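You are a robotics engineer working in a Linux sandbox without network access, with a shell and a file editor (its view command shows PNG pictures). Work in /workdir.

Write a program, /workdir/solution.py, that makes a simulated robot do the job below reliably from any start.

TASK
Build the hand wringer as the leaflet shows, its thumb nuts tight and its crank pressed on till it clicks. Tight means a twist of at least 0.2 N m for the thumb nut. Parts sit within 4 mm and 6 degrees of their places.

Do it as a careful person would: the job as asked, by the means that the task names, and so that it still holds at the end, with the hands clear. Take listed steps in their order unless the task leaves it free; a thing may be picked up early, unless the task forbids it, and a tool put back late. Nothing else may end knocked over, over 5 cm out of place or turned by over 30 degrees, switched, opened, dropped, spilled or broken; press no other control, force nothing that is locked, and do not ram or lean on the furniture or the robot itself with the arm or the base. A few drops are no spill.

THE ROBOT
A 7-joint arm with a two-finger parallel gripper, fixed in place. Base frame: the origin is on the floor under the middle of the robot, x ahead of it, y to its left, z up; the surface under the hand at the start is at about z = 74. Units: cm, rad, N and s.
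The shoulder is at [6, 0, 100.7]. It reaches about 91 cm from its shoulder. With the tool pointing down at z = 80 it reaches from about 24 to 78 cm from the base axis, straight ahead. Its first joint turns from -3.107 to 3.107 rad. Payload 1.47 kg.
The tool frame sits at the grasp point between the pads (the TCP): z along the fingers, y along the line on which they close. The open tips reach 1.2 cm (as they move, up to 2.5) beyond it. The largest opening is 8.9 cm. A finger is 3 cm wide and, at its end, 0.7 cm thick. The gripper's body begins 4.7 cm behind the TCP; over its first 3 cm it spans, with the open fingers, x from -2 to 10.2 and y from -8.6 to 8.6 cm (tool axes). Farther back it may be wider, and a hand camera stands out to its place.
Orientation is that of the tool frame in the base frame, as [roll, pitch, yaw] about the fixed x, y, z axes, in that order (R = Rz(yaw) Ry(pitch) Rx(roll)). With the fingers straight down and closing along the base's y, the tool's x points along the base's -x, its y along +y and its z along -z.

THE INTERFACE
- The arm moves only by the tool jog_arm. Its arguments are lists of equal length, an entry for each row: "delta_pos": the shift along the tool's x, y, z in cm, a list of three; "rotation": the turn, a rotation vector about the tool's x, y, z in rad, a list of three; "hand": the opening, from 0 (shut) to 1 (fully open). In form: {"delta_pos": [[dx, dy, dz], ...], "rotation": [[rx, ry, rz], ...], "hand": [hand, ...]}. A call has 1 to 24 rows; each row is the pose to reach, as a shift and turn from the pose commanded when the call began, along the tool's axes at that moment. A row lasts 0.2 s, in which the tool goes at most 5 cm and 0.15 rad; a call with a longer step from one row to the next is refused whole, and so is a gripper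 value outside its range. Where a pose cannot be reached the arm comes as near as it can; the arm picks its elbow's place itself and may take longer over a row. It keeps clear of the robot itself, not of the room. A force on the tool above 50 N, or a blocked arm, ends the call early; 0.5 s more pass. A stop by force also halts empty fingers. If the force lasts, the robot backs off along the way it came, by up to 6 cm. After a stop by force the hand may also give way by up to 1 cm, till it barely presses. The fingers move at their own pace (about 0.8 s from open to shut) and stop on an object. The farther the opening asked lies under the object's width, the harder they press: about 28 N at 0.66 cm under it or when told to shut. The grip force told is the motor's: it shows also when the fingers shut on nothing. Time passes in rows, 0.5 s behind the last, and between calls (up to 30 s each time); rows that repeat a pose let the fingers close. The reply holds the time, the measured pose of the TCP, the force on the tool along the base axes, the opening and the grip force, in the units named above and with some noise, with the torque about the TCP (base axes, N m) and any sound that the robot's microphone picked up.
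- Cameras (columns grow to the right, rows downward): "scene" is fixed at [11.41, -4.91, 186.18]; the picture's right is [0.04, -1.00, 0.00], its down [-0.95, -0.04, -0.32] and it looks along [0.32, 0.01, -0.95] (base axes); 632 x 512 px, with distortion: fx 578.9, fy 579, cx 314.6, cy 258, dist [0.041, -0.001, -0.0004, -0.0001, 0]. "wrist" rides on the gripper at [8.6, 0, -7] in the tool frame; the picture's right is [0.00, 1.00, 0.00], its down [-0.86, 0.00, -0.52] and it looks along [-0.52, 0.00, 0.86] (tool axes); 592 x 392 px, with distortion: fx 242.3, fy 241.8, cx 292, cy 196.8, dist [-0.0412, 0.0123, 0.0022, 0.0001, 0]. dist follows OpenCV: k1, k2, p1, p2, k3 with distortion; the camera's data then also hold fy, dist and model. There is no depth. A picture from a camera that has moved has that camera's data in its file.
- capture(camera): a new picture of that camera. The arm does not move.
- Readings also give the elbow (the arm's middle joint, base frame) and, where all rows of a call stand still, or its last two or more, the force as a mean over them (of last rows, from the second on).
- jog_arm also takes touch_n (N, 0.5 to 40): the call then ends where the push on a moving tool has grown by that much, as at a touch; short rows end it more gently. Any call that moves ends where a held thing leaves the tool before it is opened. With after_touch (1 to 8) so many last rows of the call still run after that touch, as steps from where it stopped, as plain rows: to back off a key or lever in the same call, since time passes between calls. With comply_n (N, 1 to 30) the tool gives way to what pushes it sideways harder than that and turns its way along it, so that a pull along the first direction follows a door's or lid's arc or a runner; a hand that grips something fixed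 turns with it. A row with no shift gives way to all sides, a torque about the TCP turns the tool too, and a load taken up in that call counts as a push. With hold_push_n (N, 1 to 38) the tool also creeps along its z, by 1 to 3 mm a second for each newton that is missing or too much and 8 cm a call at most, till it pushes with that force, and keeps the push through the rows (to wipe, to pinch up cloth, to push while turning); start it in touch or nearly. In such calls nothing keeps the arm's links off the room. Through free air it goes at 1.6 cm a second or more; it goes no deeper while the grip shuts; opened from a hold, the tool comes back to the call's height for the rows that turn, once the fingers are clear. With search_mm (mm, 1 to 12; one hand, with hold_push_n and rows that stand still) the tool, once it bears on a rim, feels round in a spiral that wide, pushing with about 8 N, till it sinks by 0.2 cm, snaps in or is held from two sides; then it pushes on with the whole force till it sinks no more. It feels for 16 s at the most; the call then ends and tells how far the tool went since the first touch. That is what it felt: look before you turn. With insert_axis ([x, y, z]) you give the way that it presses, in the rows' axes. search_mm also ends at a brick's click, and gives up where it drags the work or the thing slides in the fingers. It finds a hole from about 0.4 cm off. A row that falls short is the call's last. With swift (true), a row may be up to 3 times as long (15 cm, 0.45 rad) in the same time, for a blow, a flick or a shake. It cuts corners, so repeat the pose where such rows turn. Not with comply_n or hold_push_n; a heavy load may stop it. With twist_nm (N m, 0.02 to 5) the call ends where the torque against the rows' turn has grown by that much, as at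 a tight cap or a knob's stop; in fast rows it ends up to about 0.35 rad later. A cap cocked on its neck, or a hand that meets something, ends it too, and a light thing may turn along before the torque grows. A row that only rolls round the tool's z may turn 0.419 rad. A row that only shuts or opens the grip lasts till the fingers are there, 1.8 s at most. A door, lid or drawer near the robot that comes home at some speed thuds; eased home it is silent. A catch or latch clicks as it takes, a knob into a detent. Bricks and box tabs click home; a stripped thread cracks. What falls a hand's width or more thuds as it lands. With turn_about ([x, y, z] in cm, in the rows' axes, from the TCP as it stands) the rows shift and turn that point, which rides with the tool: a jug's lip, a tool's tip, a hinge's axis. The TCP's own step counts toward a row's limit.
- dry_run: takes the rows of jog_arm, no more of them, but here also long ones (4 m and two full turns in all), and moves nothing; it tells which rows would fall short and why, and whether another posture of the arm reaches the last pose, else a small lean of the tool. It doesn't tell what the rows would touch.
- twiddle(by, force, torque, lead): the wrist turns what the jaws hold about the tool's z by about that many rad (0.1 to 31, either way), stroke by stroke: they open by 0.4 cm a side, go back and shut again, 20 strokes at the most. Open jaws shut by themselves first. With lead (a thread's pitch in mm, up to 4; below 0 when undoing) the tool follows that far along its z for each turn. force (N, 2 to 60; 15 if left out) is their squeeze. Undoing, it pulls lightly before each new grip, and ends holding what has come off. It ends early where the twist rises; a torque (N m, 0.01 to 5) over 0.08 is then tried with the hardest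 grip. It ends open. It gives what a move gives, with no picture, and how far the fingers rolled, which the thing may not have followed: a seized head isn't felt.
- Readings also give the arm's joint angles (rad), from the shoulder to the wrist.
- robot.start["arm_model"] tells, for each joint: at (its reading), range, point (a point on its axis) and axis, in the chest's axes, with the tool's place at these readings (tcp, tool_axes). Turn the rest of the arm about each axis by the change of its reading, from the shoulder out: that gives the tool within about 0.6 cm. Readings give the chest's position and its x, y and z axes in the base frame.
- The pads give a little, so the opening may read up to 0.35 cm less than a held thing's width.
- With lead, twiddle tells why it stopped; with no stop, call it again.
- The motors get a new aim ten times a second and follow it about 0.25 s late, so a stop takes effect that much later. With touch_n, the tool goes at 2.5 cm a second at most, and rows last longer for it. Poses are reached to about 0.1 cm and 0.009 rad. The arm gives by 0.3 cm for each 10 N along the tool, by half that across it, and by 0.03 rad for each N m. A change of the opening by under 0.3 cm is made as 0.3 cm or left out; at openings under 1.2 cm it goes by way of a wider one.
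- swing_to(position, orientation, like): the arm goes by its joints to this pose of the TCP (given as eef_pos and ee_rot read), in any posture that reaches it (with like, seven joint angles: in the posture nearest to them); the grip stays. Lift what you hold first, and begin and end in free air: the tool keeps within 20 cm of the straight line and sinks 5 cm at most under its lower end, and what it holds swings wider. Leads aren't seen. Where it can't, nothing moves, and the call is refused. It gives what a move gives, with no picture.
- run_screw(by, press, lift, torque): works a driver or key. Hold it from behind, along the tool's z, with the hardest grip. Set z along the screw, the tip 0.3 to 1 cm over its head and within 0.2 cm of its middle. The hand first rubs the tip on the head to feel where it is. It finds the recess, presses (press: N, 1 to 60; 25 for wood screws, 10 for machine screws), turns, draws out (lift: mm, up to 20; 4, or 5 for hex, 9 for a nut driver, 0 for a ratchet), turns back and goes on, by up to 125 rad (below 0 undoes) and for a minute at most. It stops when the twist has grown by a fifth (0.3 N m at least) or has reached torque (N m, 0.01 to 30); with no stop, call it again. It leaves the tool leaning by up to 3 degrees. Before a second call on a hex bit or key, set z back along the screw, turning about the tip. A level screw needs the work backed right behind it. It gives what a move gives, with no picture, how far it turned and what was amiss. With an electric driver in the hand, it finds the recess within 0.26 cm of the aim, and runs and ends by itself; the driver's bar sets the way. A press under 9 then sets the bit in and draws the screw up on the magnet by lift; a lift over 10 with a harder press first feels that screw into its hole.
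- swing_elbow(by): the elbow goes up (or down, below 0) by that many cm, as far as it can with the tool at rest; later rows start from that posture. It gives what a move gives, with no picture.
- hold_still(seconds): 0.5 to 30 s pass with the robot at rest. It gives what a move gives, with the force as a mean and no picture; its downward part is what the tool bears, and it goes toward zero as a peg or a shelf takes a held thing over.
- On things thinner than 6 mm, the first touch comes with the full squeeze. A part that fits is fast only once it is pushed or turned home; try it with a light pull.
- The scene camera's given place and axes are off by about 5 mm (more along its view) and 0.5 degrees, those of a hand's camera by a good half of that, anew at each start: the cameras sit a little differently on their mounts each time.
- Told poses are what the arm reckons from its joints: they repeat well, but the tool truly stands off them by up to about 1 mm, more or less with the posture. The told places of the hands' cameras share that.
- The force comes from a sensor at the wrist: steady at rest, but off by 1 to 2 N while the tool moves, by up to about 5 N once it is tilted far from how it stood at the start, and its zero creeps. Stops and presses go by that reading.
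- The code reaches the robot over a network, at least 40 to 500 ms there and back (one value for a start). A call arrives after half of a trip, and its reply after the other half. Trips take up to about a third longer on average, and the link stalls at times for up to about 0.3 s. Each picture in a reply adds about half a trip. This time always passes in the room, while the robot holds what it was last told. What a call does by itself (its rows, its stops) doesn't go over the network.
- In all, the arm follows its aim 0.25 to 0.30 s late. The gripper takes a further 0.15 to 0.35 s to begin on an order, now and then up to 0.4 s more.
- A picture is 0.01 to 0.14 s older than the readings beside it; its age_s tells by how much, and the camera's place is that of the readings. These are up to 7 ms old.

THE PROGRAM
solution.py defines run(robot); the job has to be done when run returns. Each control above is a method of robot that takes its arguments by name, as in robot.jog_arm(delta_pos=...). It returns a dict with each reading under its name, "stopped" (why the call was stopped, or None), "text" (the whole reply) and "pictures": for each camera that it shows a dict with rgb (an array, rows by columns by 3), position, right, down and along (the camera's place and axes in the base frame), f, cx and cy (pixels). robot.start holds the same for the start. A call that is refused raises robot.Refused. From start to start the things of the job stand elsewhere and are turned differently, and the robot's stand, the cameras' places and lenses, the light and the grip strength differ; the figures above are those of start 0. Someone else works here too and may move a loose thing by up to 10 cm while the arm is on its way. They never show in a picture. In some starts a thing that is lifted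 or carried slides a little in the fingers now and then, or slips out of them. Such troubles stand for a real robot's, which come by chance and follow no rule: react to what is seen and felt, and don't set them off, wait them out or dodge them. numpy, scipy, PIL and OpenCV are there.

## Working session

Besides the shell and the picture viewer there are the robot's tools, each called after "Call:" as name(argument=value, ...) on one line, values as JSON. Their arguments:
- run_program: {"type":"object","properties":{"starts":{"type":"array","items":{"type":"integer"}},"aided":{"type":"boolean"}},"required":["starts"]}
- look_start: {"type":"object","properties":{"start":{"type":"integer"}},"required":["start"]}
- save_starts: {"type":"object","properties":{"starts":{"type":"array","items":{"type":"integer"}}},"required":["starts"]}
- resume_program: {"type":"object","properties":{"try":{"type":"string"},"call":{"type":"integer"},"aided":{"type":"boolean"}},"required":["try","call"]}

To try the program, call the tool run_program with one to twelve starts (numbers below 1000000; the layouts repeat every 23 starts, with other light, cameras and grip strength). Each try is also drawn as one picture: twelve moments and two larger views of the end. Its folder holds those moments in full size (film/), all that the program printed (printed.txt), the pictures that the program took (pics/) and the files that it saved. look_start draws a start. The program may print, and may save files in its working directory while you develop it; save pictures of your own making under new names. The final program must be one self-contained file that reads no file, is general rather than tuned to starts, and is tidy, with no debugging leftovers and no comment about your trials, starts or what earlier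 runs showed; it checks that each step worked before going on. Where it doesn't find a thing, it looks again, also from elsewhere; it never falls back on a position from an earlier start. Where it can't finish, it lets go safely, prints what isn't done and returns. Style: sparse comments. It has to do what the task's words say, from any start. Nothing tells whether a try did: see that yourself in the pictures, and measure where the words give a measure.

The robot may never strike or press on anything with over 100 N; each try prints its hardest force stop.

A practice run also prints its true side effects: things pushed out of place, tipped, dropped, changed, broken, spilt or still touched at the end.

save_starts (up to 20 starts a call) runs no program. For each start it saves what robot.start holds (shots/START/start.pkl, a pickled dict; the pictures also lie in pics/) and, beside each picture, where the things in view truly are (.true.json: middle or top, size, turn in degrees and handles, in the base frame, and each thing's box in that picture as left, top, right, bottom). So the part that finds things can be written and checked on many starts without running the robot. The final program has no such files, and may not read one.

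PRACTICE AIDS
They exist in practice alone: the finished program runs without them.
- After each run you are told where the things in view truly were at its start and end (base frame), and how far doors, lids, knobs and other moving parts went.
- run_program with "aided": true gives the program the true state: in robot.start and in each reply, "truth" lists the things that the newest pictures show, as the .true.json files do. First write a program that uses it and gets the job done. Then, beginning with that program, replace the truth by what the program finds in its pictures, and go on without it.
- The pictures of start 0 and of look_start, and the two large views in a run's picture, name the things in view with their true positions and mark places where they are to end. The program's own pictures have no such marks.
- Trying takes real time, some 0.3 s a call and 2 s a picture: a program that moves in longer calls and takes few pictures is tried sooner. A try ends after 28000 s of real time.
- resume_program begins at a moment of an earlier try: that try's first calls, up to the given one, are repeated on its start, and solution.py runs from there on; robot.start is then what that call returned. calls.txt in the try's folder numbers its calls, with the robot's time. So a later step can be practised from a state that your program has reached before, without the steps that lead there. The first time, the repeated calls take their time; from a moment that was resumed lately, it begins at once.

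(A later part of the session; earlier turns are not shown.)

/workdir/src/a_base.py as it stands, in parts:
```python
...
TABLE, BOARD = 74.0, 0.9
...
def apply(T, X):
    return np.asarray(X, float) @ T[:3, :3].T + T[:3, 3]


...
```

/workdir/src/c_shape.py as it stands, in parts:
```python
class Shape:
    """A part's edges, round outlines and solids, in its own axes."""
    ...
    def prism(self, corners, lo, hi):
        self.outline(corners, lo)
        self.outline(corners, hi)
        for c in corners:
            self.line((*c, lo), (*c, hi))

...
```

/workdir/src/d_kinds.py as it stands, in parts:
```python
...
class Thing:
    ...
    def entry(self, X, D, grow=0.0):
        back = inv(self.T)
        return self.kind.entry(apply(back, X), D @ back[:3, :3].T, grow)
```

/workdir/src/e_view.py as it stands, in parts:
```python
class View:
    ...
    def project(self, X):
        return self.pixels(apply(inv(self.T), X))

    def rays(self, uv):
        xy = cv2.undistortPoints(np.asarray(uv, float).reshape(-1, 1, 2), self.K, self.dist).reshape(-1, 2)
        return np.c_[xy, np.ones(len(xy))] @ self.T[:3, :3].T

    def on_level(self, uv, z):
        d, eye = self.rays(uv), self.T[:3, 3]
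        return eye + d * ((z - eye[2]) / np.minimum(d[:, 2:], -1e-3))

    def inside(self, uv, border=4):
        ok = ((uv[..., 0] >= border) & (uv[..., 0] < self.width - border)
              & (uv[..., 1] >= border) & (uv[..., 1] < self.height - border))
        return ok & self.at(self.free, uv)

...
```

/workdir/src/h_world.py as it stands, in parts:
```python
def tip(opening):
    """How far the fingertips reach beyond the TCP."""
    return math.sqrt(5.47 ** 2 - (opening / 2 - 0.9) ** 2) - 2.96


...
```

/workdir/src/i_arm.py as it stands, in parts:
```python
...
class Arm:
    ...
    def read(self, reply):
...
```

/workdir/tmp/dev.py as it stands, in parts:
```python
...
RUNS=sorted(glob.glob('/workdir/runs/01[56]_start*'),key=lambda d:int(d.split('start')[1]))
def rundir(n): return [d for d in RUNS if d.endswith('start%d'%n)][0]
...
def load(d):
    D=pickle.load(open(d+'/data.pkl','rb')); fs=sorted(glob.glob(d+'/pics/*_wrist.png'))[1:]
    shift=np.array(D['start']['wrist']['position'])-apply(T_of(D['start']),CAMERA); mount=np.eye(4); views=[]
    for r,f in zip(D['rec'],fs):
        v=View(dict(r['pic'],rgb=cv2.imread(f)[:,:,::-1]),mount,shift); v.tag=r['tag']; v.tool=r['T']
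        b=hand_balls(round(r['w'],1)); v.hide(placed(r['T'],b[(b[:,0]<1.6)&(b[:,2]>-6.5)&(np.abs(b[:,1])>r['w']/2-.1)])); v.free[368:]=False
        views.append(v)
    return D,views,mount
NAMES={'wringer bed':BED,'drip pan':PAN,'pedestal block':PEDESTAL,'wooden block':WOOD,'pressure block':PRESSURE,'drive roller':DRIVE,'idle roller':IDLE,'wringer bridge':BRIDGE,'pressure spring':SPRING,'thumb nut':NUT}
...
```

View /workdir/tmp/a.png

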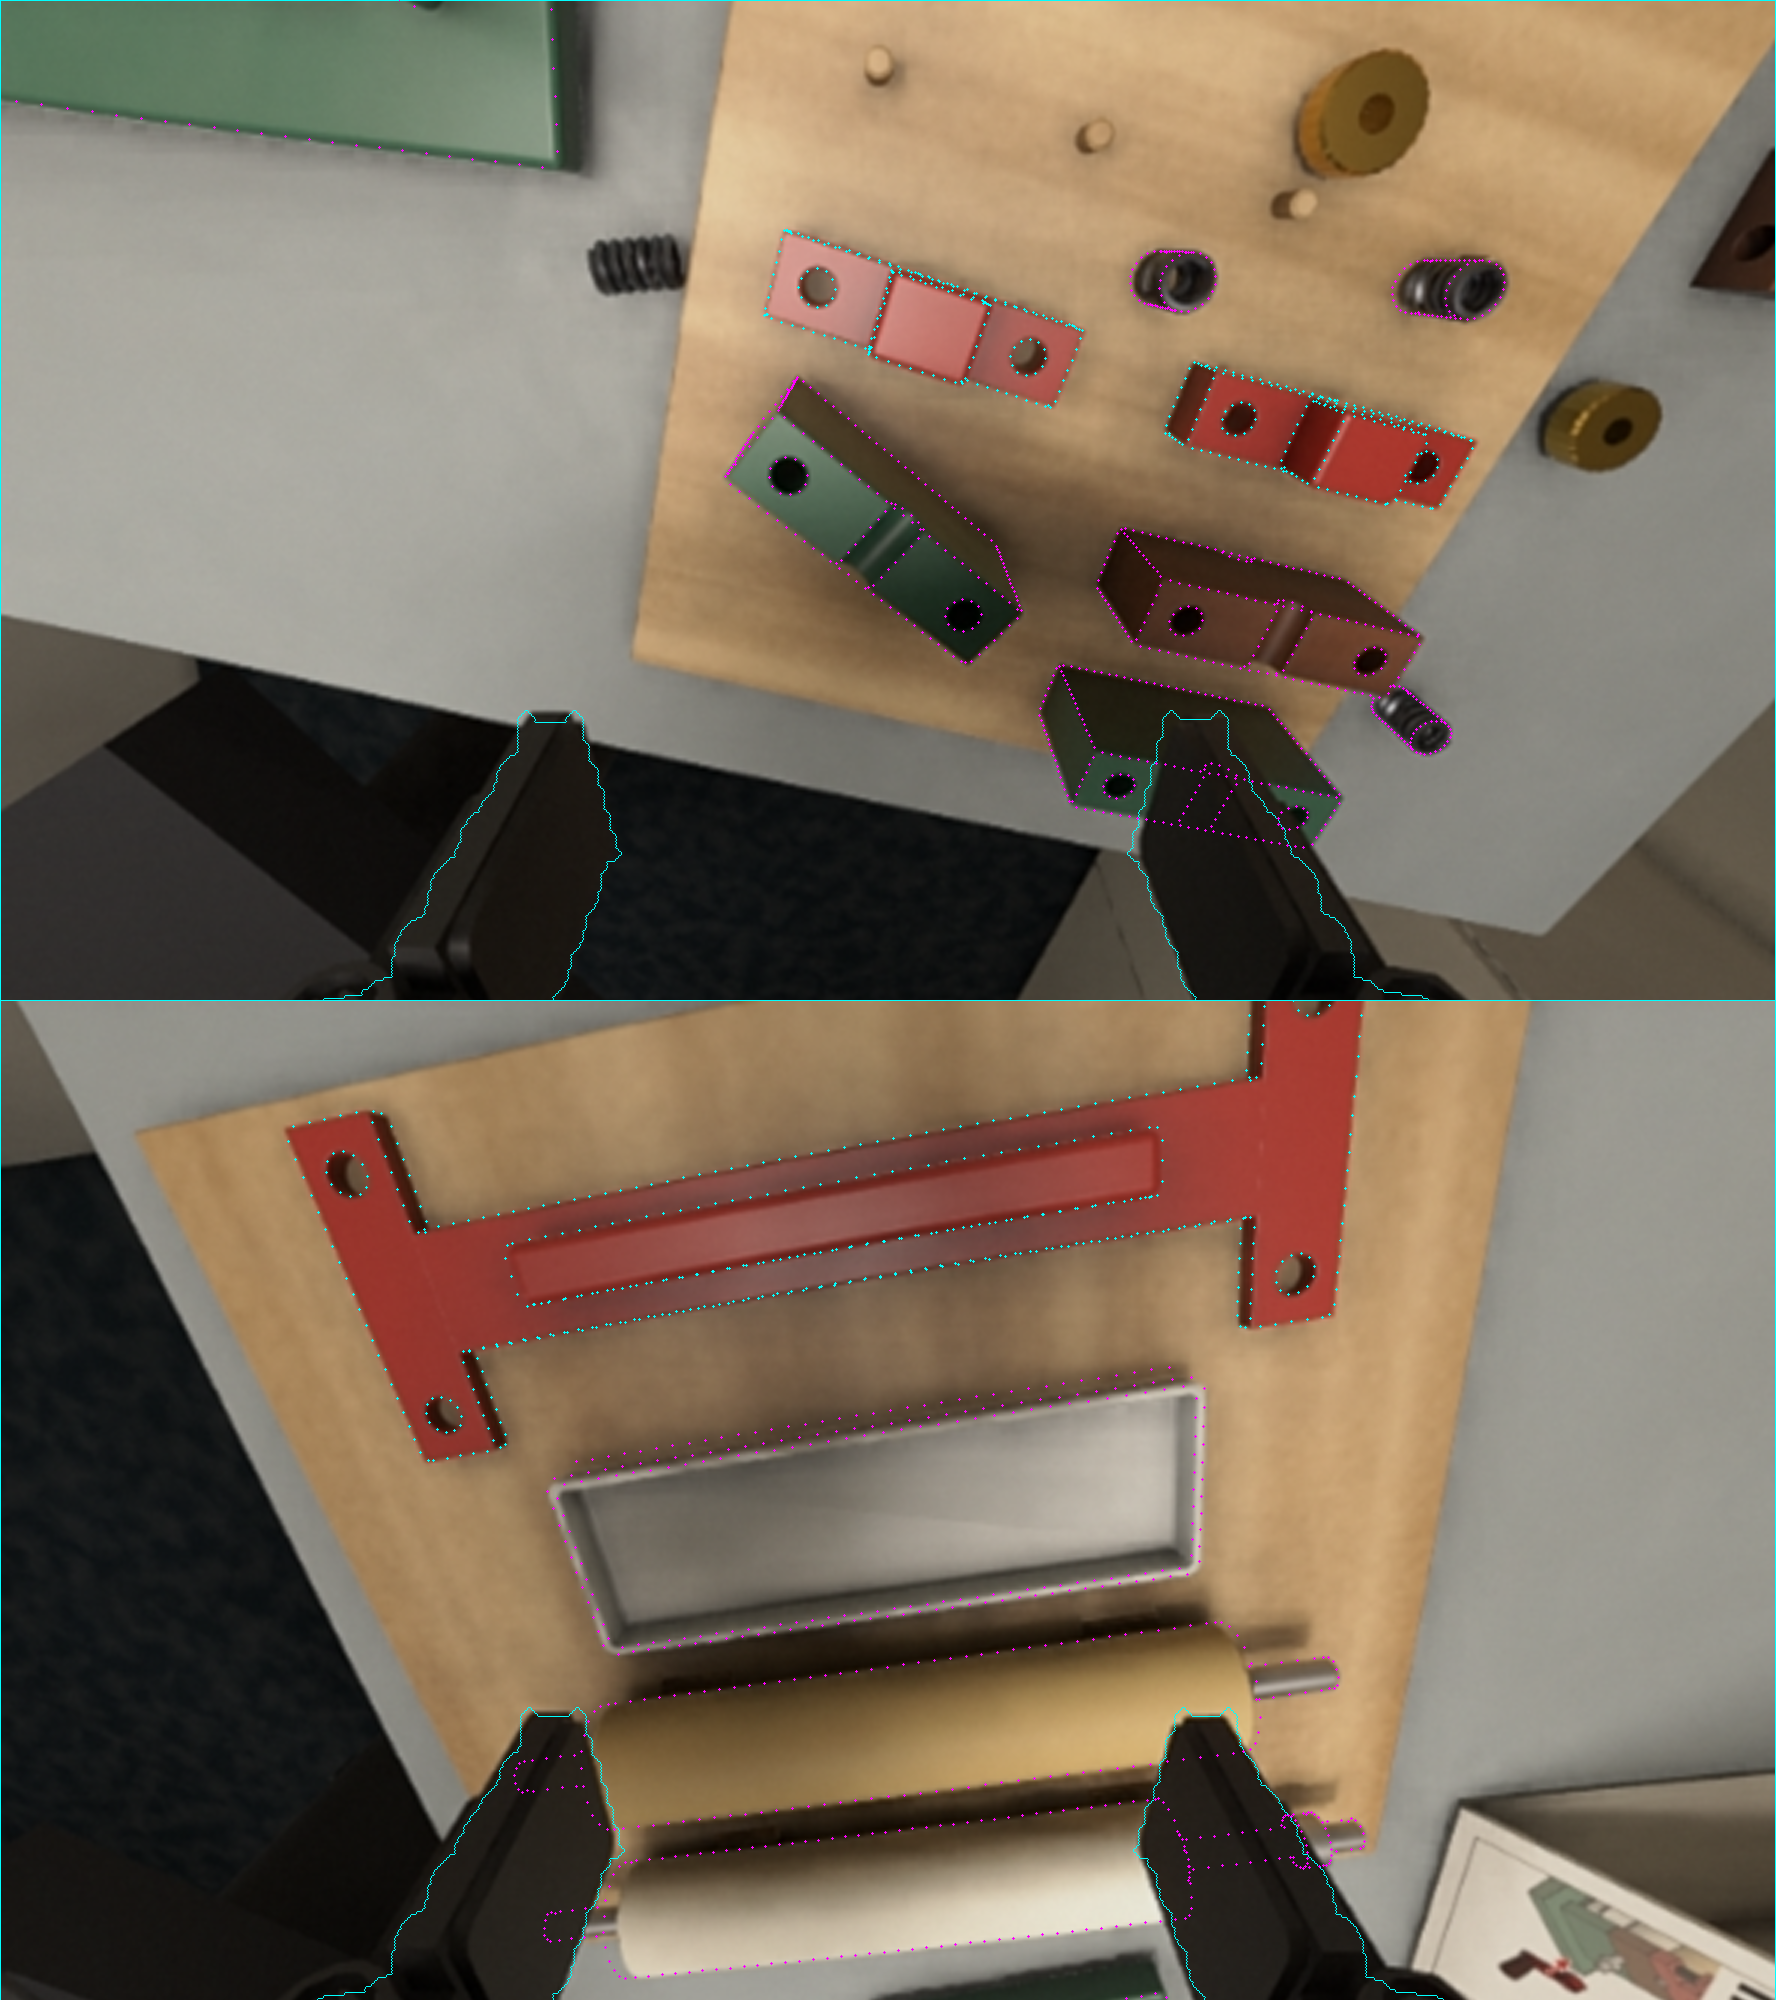

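```bash
cd /workdir; cat > tmp/t2.py <<'EOF'
exec(open('/workdir/tmp/dev.py').read())
ims=[]
for n,i in((94,9),(100,12)):
    d=rundir(n); D,views,mount=load(d); mount[:]=pickle.load(open(d+'/fit.pkl','rb'))[0]; v=views[i]
    sc=6; g=(255*(v.rgb/255)**.55)[:,:,::-1].astype(np.uint8)
    im=cv2.resize(g,None,fx=sc,fy=sc,interpolation=cv2.INTER_CUBIC)
    s=Shape(.1); w=4.44; t=tip(8.88)
    for sd in(-1,1): s.prism([(-1.5,sd*w),(1.5,sd*w),(1.5,sd*(w+.7)),(-1.5,sd*(w+.7))],t-3.9,t)
    for u in v.project(apply(v.tool,s.points)): cv2.circle(im,tuple(int(x) for x in (u+.5)*sc-.5),1,(255,0,255),-1)
    ims.append(np.hstack([im[225*sc:365*sc,110*sc:220*sc],im[225*sc:365*sc,365*sc:475*sc]]))
cv2.imwrite('/workdir/tmp/a.png',np.vstack(ims))
EOF
python3 tmp/t2.py
```

```text
(no output)
```

View /workdir/tmp/a.png

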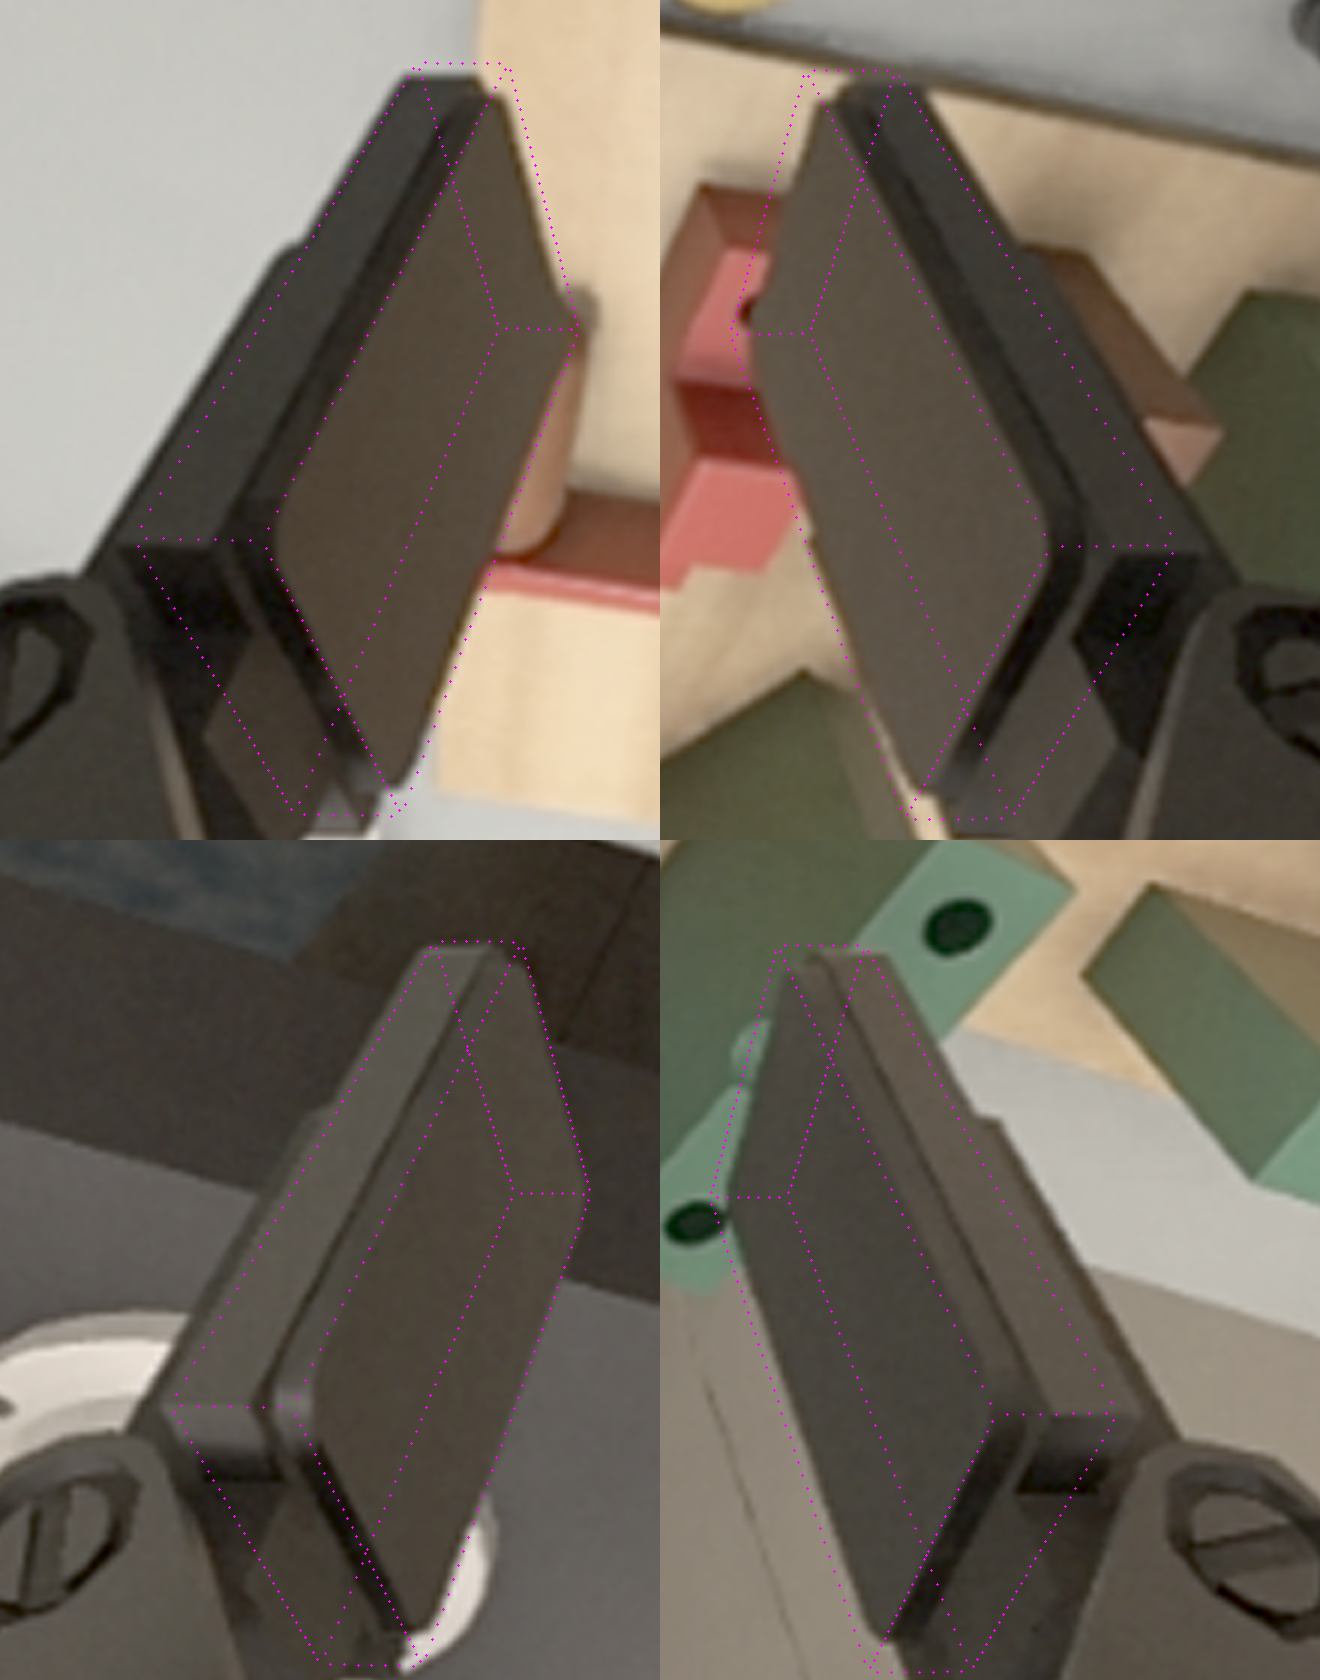

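```bash
cd /workdir; cat > tmp/t3.py <<'EOF'
exec(open('/workdir/tmp/dev.py').read())
KN={k.name:k for k in NAMES.values()}
def table_tone(views):
    px=[]
    for v in views:
        uv=np.stack(np.meshgrid(np.arange(5,590,5),np.arange(5,368,5)),-1).reshape(-1,2); uv=uv[v.inside(uv)]
        r=np.linalg.norm(v.on_level(uv,TABLE)[:,:2],axis=1); px.append(v.at(v.rgb,uv[(r>38)&(r<65)]))
    px=np.vstack(px); l=np.log(px+4); l=l[l[:,1]>np.percentile(l[:,1],60)-.6]
    c=np.c_[l[:,0]-l[:,1],l[:,1]-l[:,2]]; m=np.array([-.03,0.])
    for s in(.15,.1,.05,.03,.03):
        w=np.exp(-((c-m)**2).sum(1)/2/s**2); m=w@c/w.sum()
    return np.median(l[w>.5],0)
S={}
for d in RUNS:
    D,views,mount=load(d); m,th=pickle.load(open(d+'/fit.pkl','rb')); mount[:]=m; things=[Thing(KN[n],T) for n,T in th]
    tone=table_tone(views[:5]); print(d[-9:],np.exp(tone),[int(np.exp(table_tone([v])[1])) for v in views[:14]])
    for v in views:
        uv=np.stack(np.meshgrid(np.arange(5,590,3),np.arange(5,368,3)),-1).reshape(-1,2); uv=uv[v.inside(uv)]; R=v.rays(uv)
        E=np.array([t.entry(v.eye,R,.1) for t in things]); k=E.argmin(0); l=np.log(v.at(v.rgb,uv)+4)-tone
        F=np.c_[l[:,0]-l[:,1],l[:,1]-l[:,2],l.mean(1)]
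        for i,t in enumerate(things):
            s=np.flatnonzero((k==i)&np.isfinite(E[i]))
            s=s[np.isfinite(t.entry(v.eye,R[s],-.2))] if len(s) else s
            S.setdefault(t.kind.name,[]).append(F[s])
        P=v.on_level(uv,74.5); r=np.linalg.norm(P[:,:2],axis=1)
        S.setdefault('bg',[]).append(F[~np.isfinite(E.min(0))&(r>40)&(r<62)][::5])
S={k:np.vstack(x) for k,x in S.items()}; pickle.dump(S,open('/workdir/tmp/col.pkl','wb'))
rows=[]
for k,F in S.items():
    print(k,len(F),np.percentile(F,[5,25,50,75,95],axis=0).T.round(2).tolist())
    ims=[]
    for (i,j,rg) in((0,1,[[-.8,1.6],[-.4,2.]]),(0,2,[[-.8,1.6],[-3,1]]),(1,2,[[-.4,2.],[-3,1]])):
        H=np.histogram2d(F[:,i],F[:,j],200,rg)[0].T[::-1]; im=cv2.applyColorMap((255*(H/H.max())**.3).astype(np.uint8),cv2.COLORMAP_INFERNO)
        for x in np.arange(-1,2.1,.5): im[:,int(np.clip((x-rg[0][0])/(rg[0][1]-rg[0][0])*200,0,199))]|=40
        for y in np.arange(-3,2.1,.5): im[199-int(np.clip((y-rg[1][0])/(rg[1][1]-rg[1][0])*200,0,199))]|=40
        ims.append(im)
    im=np.hstack(ims); cv2.putText(im,k,(3,14),0,.5,(255,255,255),1); rows.append(im)
while len(rows)%2: rows.append(rows[0]*0)
cv2.imwrite('/workdir/tmp/a.png',np.vstack([np.hstack(rows[i:i+2]) for i in range(0,len(rows),2)]))
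EOF
python3 tmp/t3.py
```

```text
5_start92 [139. 139. 130.] [134, 131, 136, 144, 147, 139, 150, 141, 141, 132, 150, 123, 132, 98]
6_start93 [172. 163. 147.] [74, 160, 157, 150, 162, 157, 165, 156, 171, 177, 125, 115, 143, 142]
5_start94 [158. 156. 149.] [151, 165, 150, 156, 99, 157, 146, 167, 114, 121, 173, 149, 167, 160]
6_start95 [186. 183. 165.] [159, 176, 185, 192, 188, 179, 181, 200, 200, 167, 173, 165, 171, 163]
6_start96 [156. 160. 162.] [143, 167, 155, 162, 152, 139, 156, 145, 162, 157, 123, 125, 165, 170]
6_start97 [138. 140. 129.] [81, 128, 150, 156, 127, 130, 148, 144, 147, 146, 121, 92, 123, 123]
6_start99 [140. 143. 134.] [75, 82, 149, 143, 59, 144, 123, 132, 146, 153, 106, 108, 143, 127]
_start100 [159. 154. 141.] [128, 151, 151, 156, 205, 150, 147, 147, 163, 147, 163, 156, 170, 192]
_start101 [175. 172. 160.] [151, 157, 180, 179, 174, 150, 157, 168, 188, 141, 137, 115, 148, 168]
_start103 [171. 165. 150.] [138, 174, 156, 168, 171, 171, 160, 178, 162, 125, 135, 170, 130, 106]
_start104 [192. 182. 165.] [171, 176, 175, 189, 113, 162, 171, 165, 191, 191, 181, 132, 174, 132]
_start107 [174. 168. 155.] [157, 173, 162, 165, 179, 160, 168, 170, 156, 153, 153, 160, 114, 118]
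_start109 [205. 203. 189.] [187, 182, 205, 211, 219, 170, 191, 187, 188, 187, 165, 205, 171, 177]
_start113 [168. 166. 155.] [94, 160, 167, 157, 165, 150, 165, 187, 171, 146, 173, 157, 165, 155]
bed 387730 [[-0.41, -0.33, -0.26, -0.14, -0.04], [0.06, 0.11, 0.17, 0.2, 0.23], [-1.3, -0.69, -0.54, -0.4, -0.11]]
drip pan 66544 [[0.01, 0.03, 0.03, 0.04, 0.06], [0.0, 0.01, 0.03, 0.05, 0.09], [-0.72, -0.3, 0.04, 0.24, 0.36]]
pedestal block 133679 [[-0.42, -0.31, -0.14, 0.01, 0.16], [0.1, 0.19, 0.28, 0.39, 0.49], [-2.0, -1.58, -1.13, -0.74, -0.4]]
wooden block 113687 [[0.23, 0.33, 0.41, 0.49, 0.6], [0.09, 0.17, 0.3, 0.47, 0.61], [-2.13, -1.72, -1.19, -0.68, -0.38]]
pressure block 88397 [[0.38, 0.61, 0.81, 0.98, 1.27], [0.02, 0.06, 0.12, 0.29, 0.45], [-1.9, -1.28, -0.83, -0.54, -0.18]]
drive roller 63176 [[-0.02, 0.03, 0.05, 0.07, 0.18], [-0.01, 0.05, 0.07, 0.1, 0.26], [-0.79, -0.07, 0.22, 0.34, 0.43]]
idle roller 62082 [[0.11, 0.17, 0.18, 0.21, 0.26], [0.29, 0.34, 0.38, 0.41, 0.49], [-0.88, -0.41, -0.09, 0.08, 0.18]]
bridge 56041 [[0.43, 0.76, 0.89, 0.98, 1.09], [0.02, 0.07, 0.11, 0.15, 0.3], [-1.43, -0.84, -0.66, -0.56, -0.4]]
spring 16621 [[-0.01, 0.04, 0.09, 0.15, 0.25], [-0.05, 0.01, 0.07, 0.15, 0.3], [-2.43, -1.73, -1.35, -1.02, -0.28]]
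thumb nut 10027 [[-0.01, 0.23, 0.26, 0.3, 0.46], [0.01, 0.68, 0.78, 0.88, 1.49], [-1.86, -0.89, -0.6, -0.19, 0.41]]
bg 386739 [[-0.13, -0.0, 0.01, 0.18, 0.22], [-0.08, -0.0, 0.02, 0.22, 0.3], [-2.2, -0.71, -0.25, -0.02, 0.12]]
```

View /workdir/tmp/a.png

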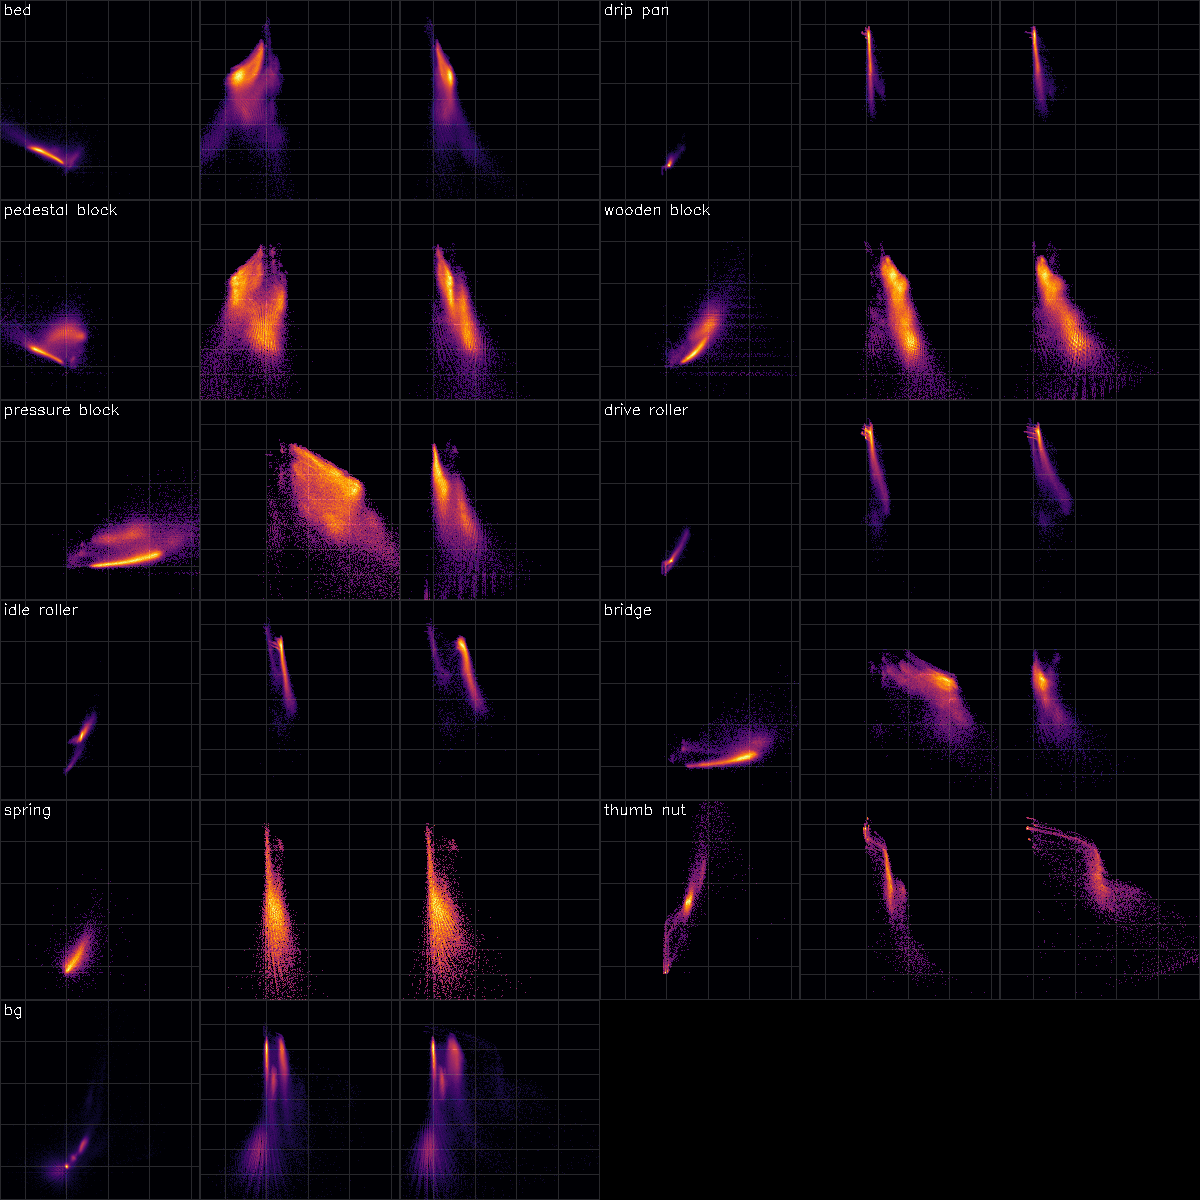

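```bash
cd /workdir; cat > tmp/t4.py <<'EOF'
exec(open('/workdir/tmp/dev.py').read())
out=[]
for n in(92,101):
    d=rundir(n); D,views,mount=load(d); mount[:]=pickle.load(open(d+'/fit.pkl','rb'))[0]
    print([t for t in D['seen'] if 'board' in t['name'] or 'leaf' in t['name']])
    y0=55 if n==92 else 67
    X,Y=np.meshgrid(np.arange(68,26,-1/16),np.arange(y0,y0-107,-1/16),indexing='ij'); P=np.stack([X,Y,X*0+74.9],-1); acc=0; W=0
    for v in views[:5]:
        uv=v.project(P).astype(np.float32); w=v.inside(uv)/(1+np.linalg.norm(P[...,:2]-v.eye[:2],axis=-1)/10)**8
        acc=acc+cv2.remap(v.rgb,uv,None,cv2.INTER_CUBIC)*w[...,None]; W=W+w
    im=(acc/(W[...,None]+1e-12)).clip(0,255).astype(np.uint8)[:,:,::-1].copy()
    for x in range(30,68,5): cv2.putText(im,str(x),(2,(68-x)*16),0,.4,(0,255,255),1); im[(68-x)*16,::6]=(0,255,255)
    for y in range(-50,70,5):
        c=(y0-y)*16
        if 0<c<im.shape[1]: cv2.putText(im,str(y),(c,12),0,.4,(0,255,255),1); im[::6,c]=(0,255,255)
    out.append(im)
cv2.imwrite('/workdir/tmp/a.png',np.vstack(out))
EOF
python3 tmp/t4.py
```

```text
[]
[]
```

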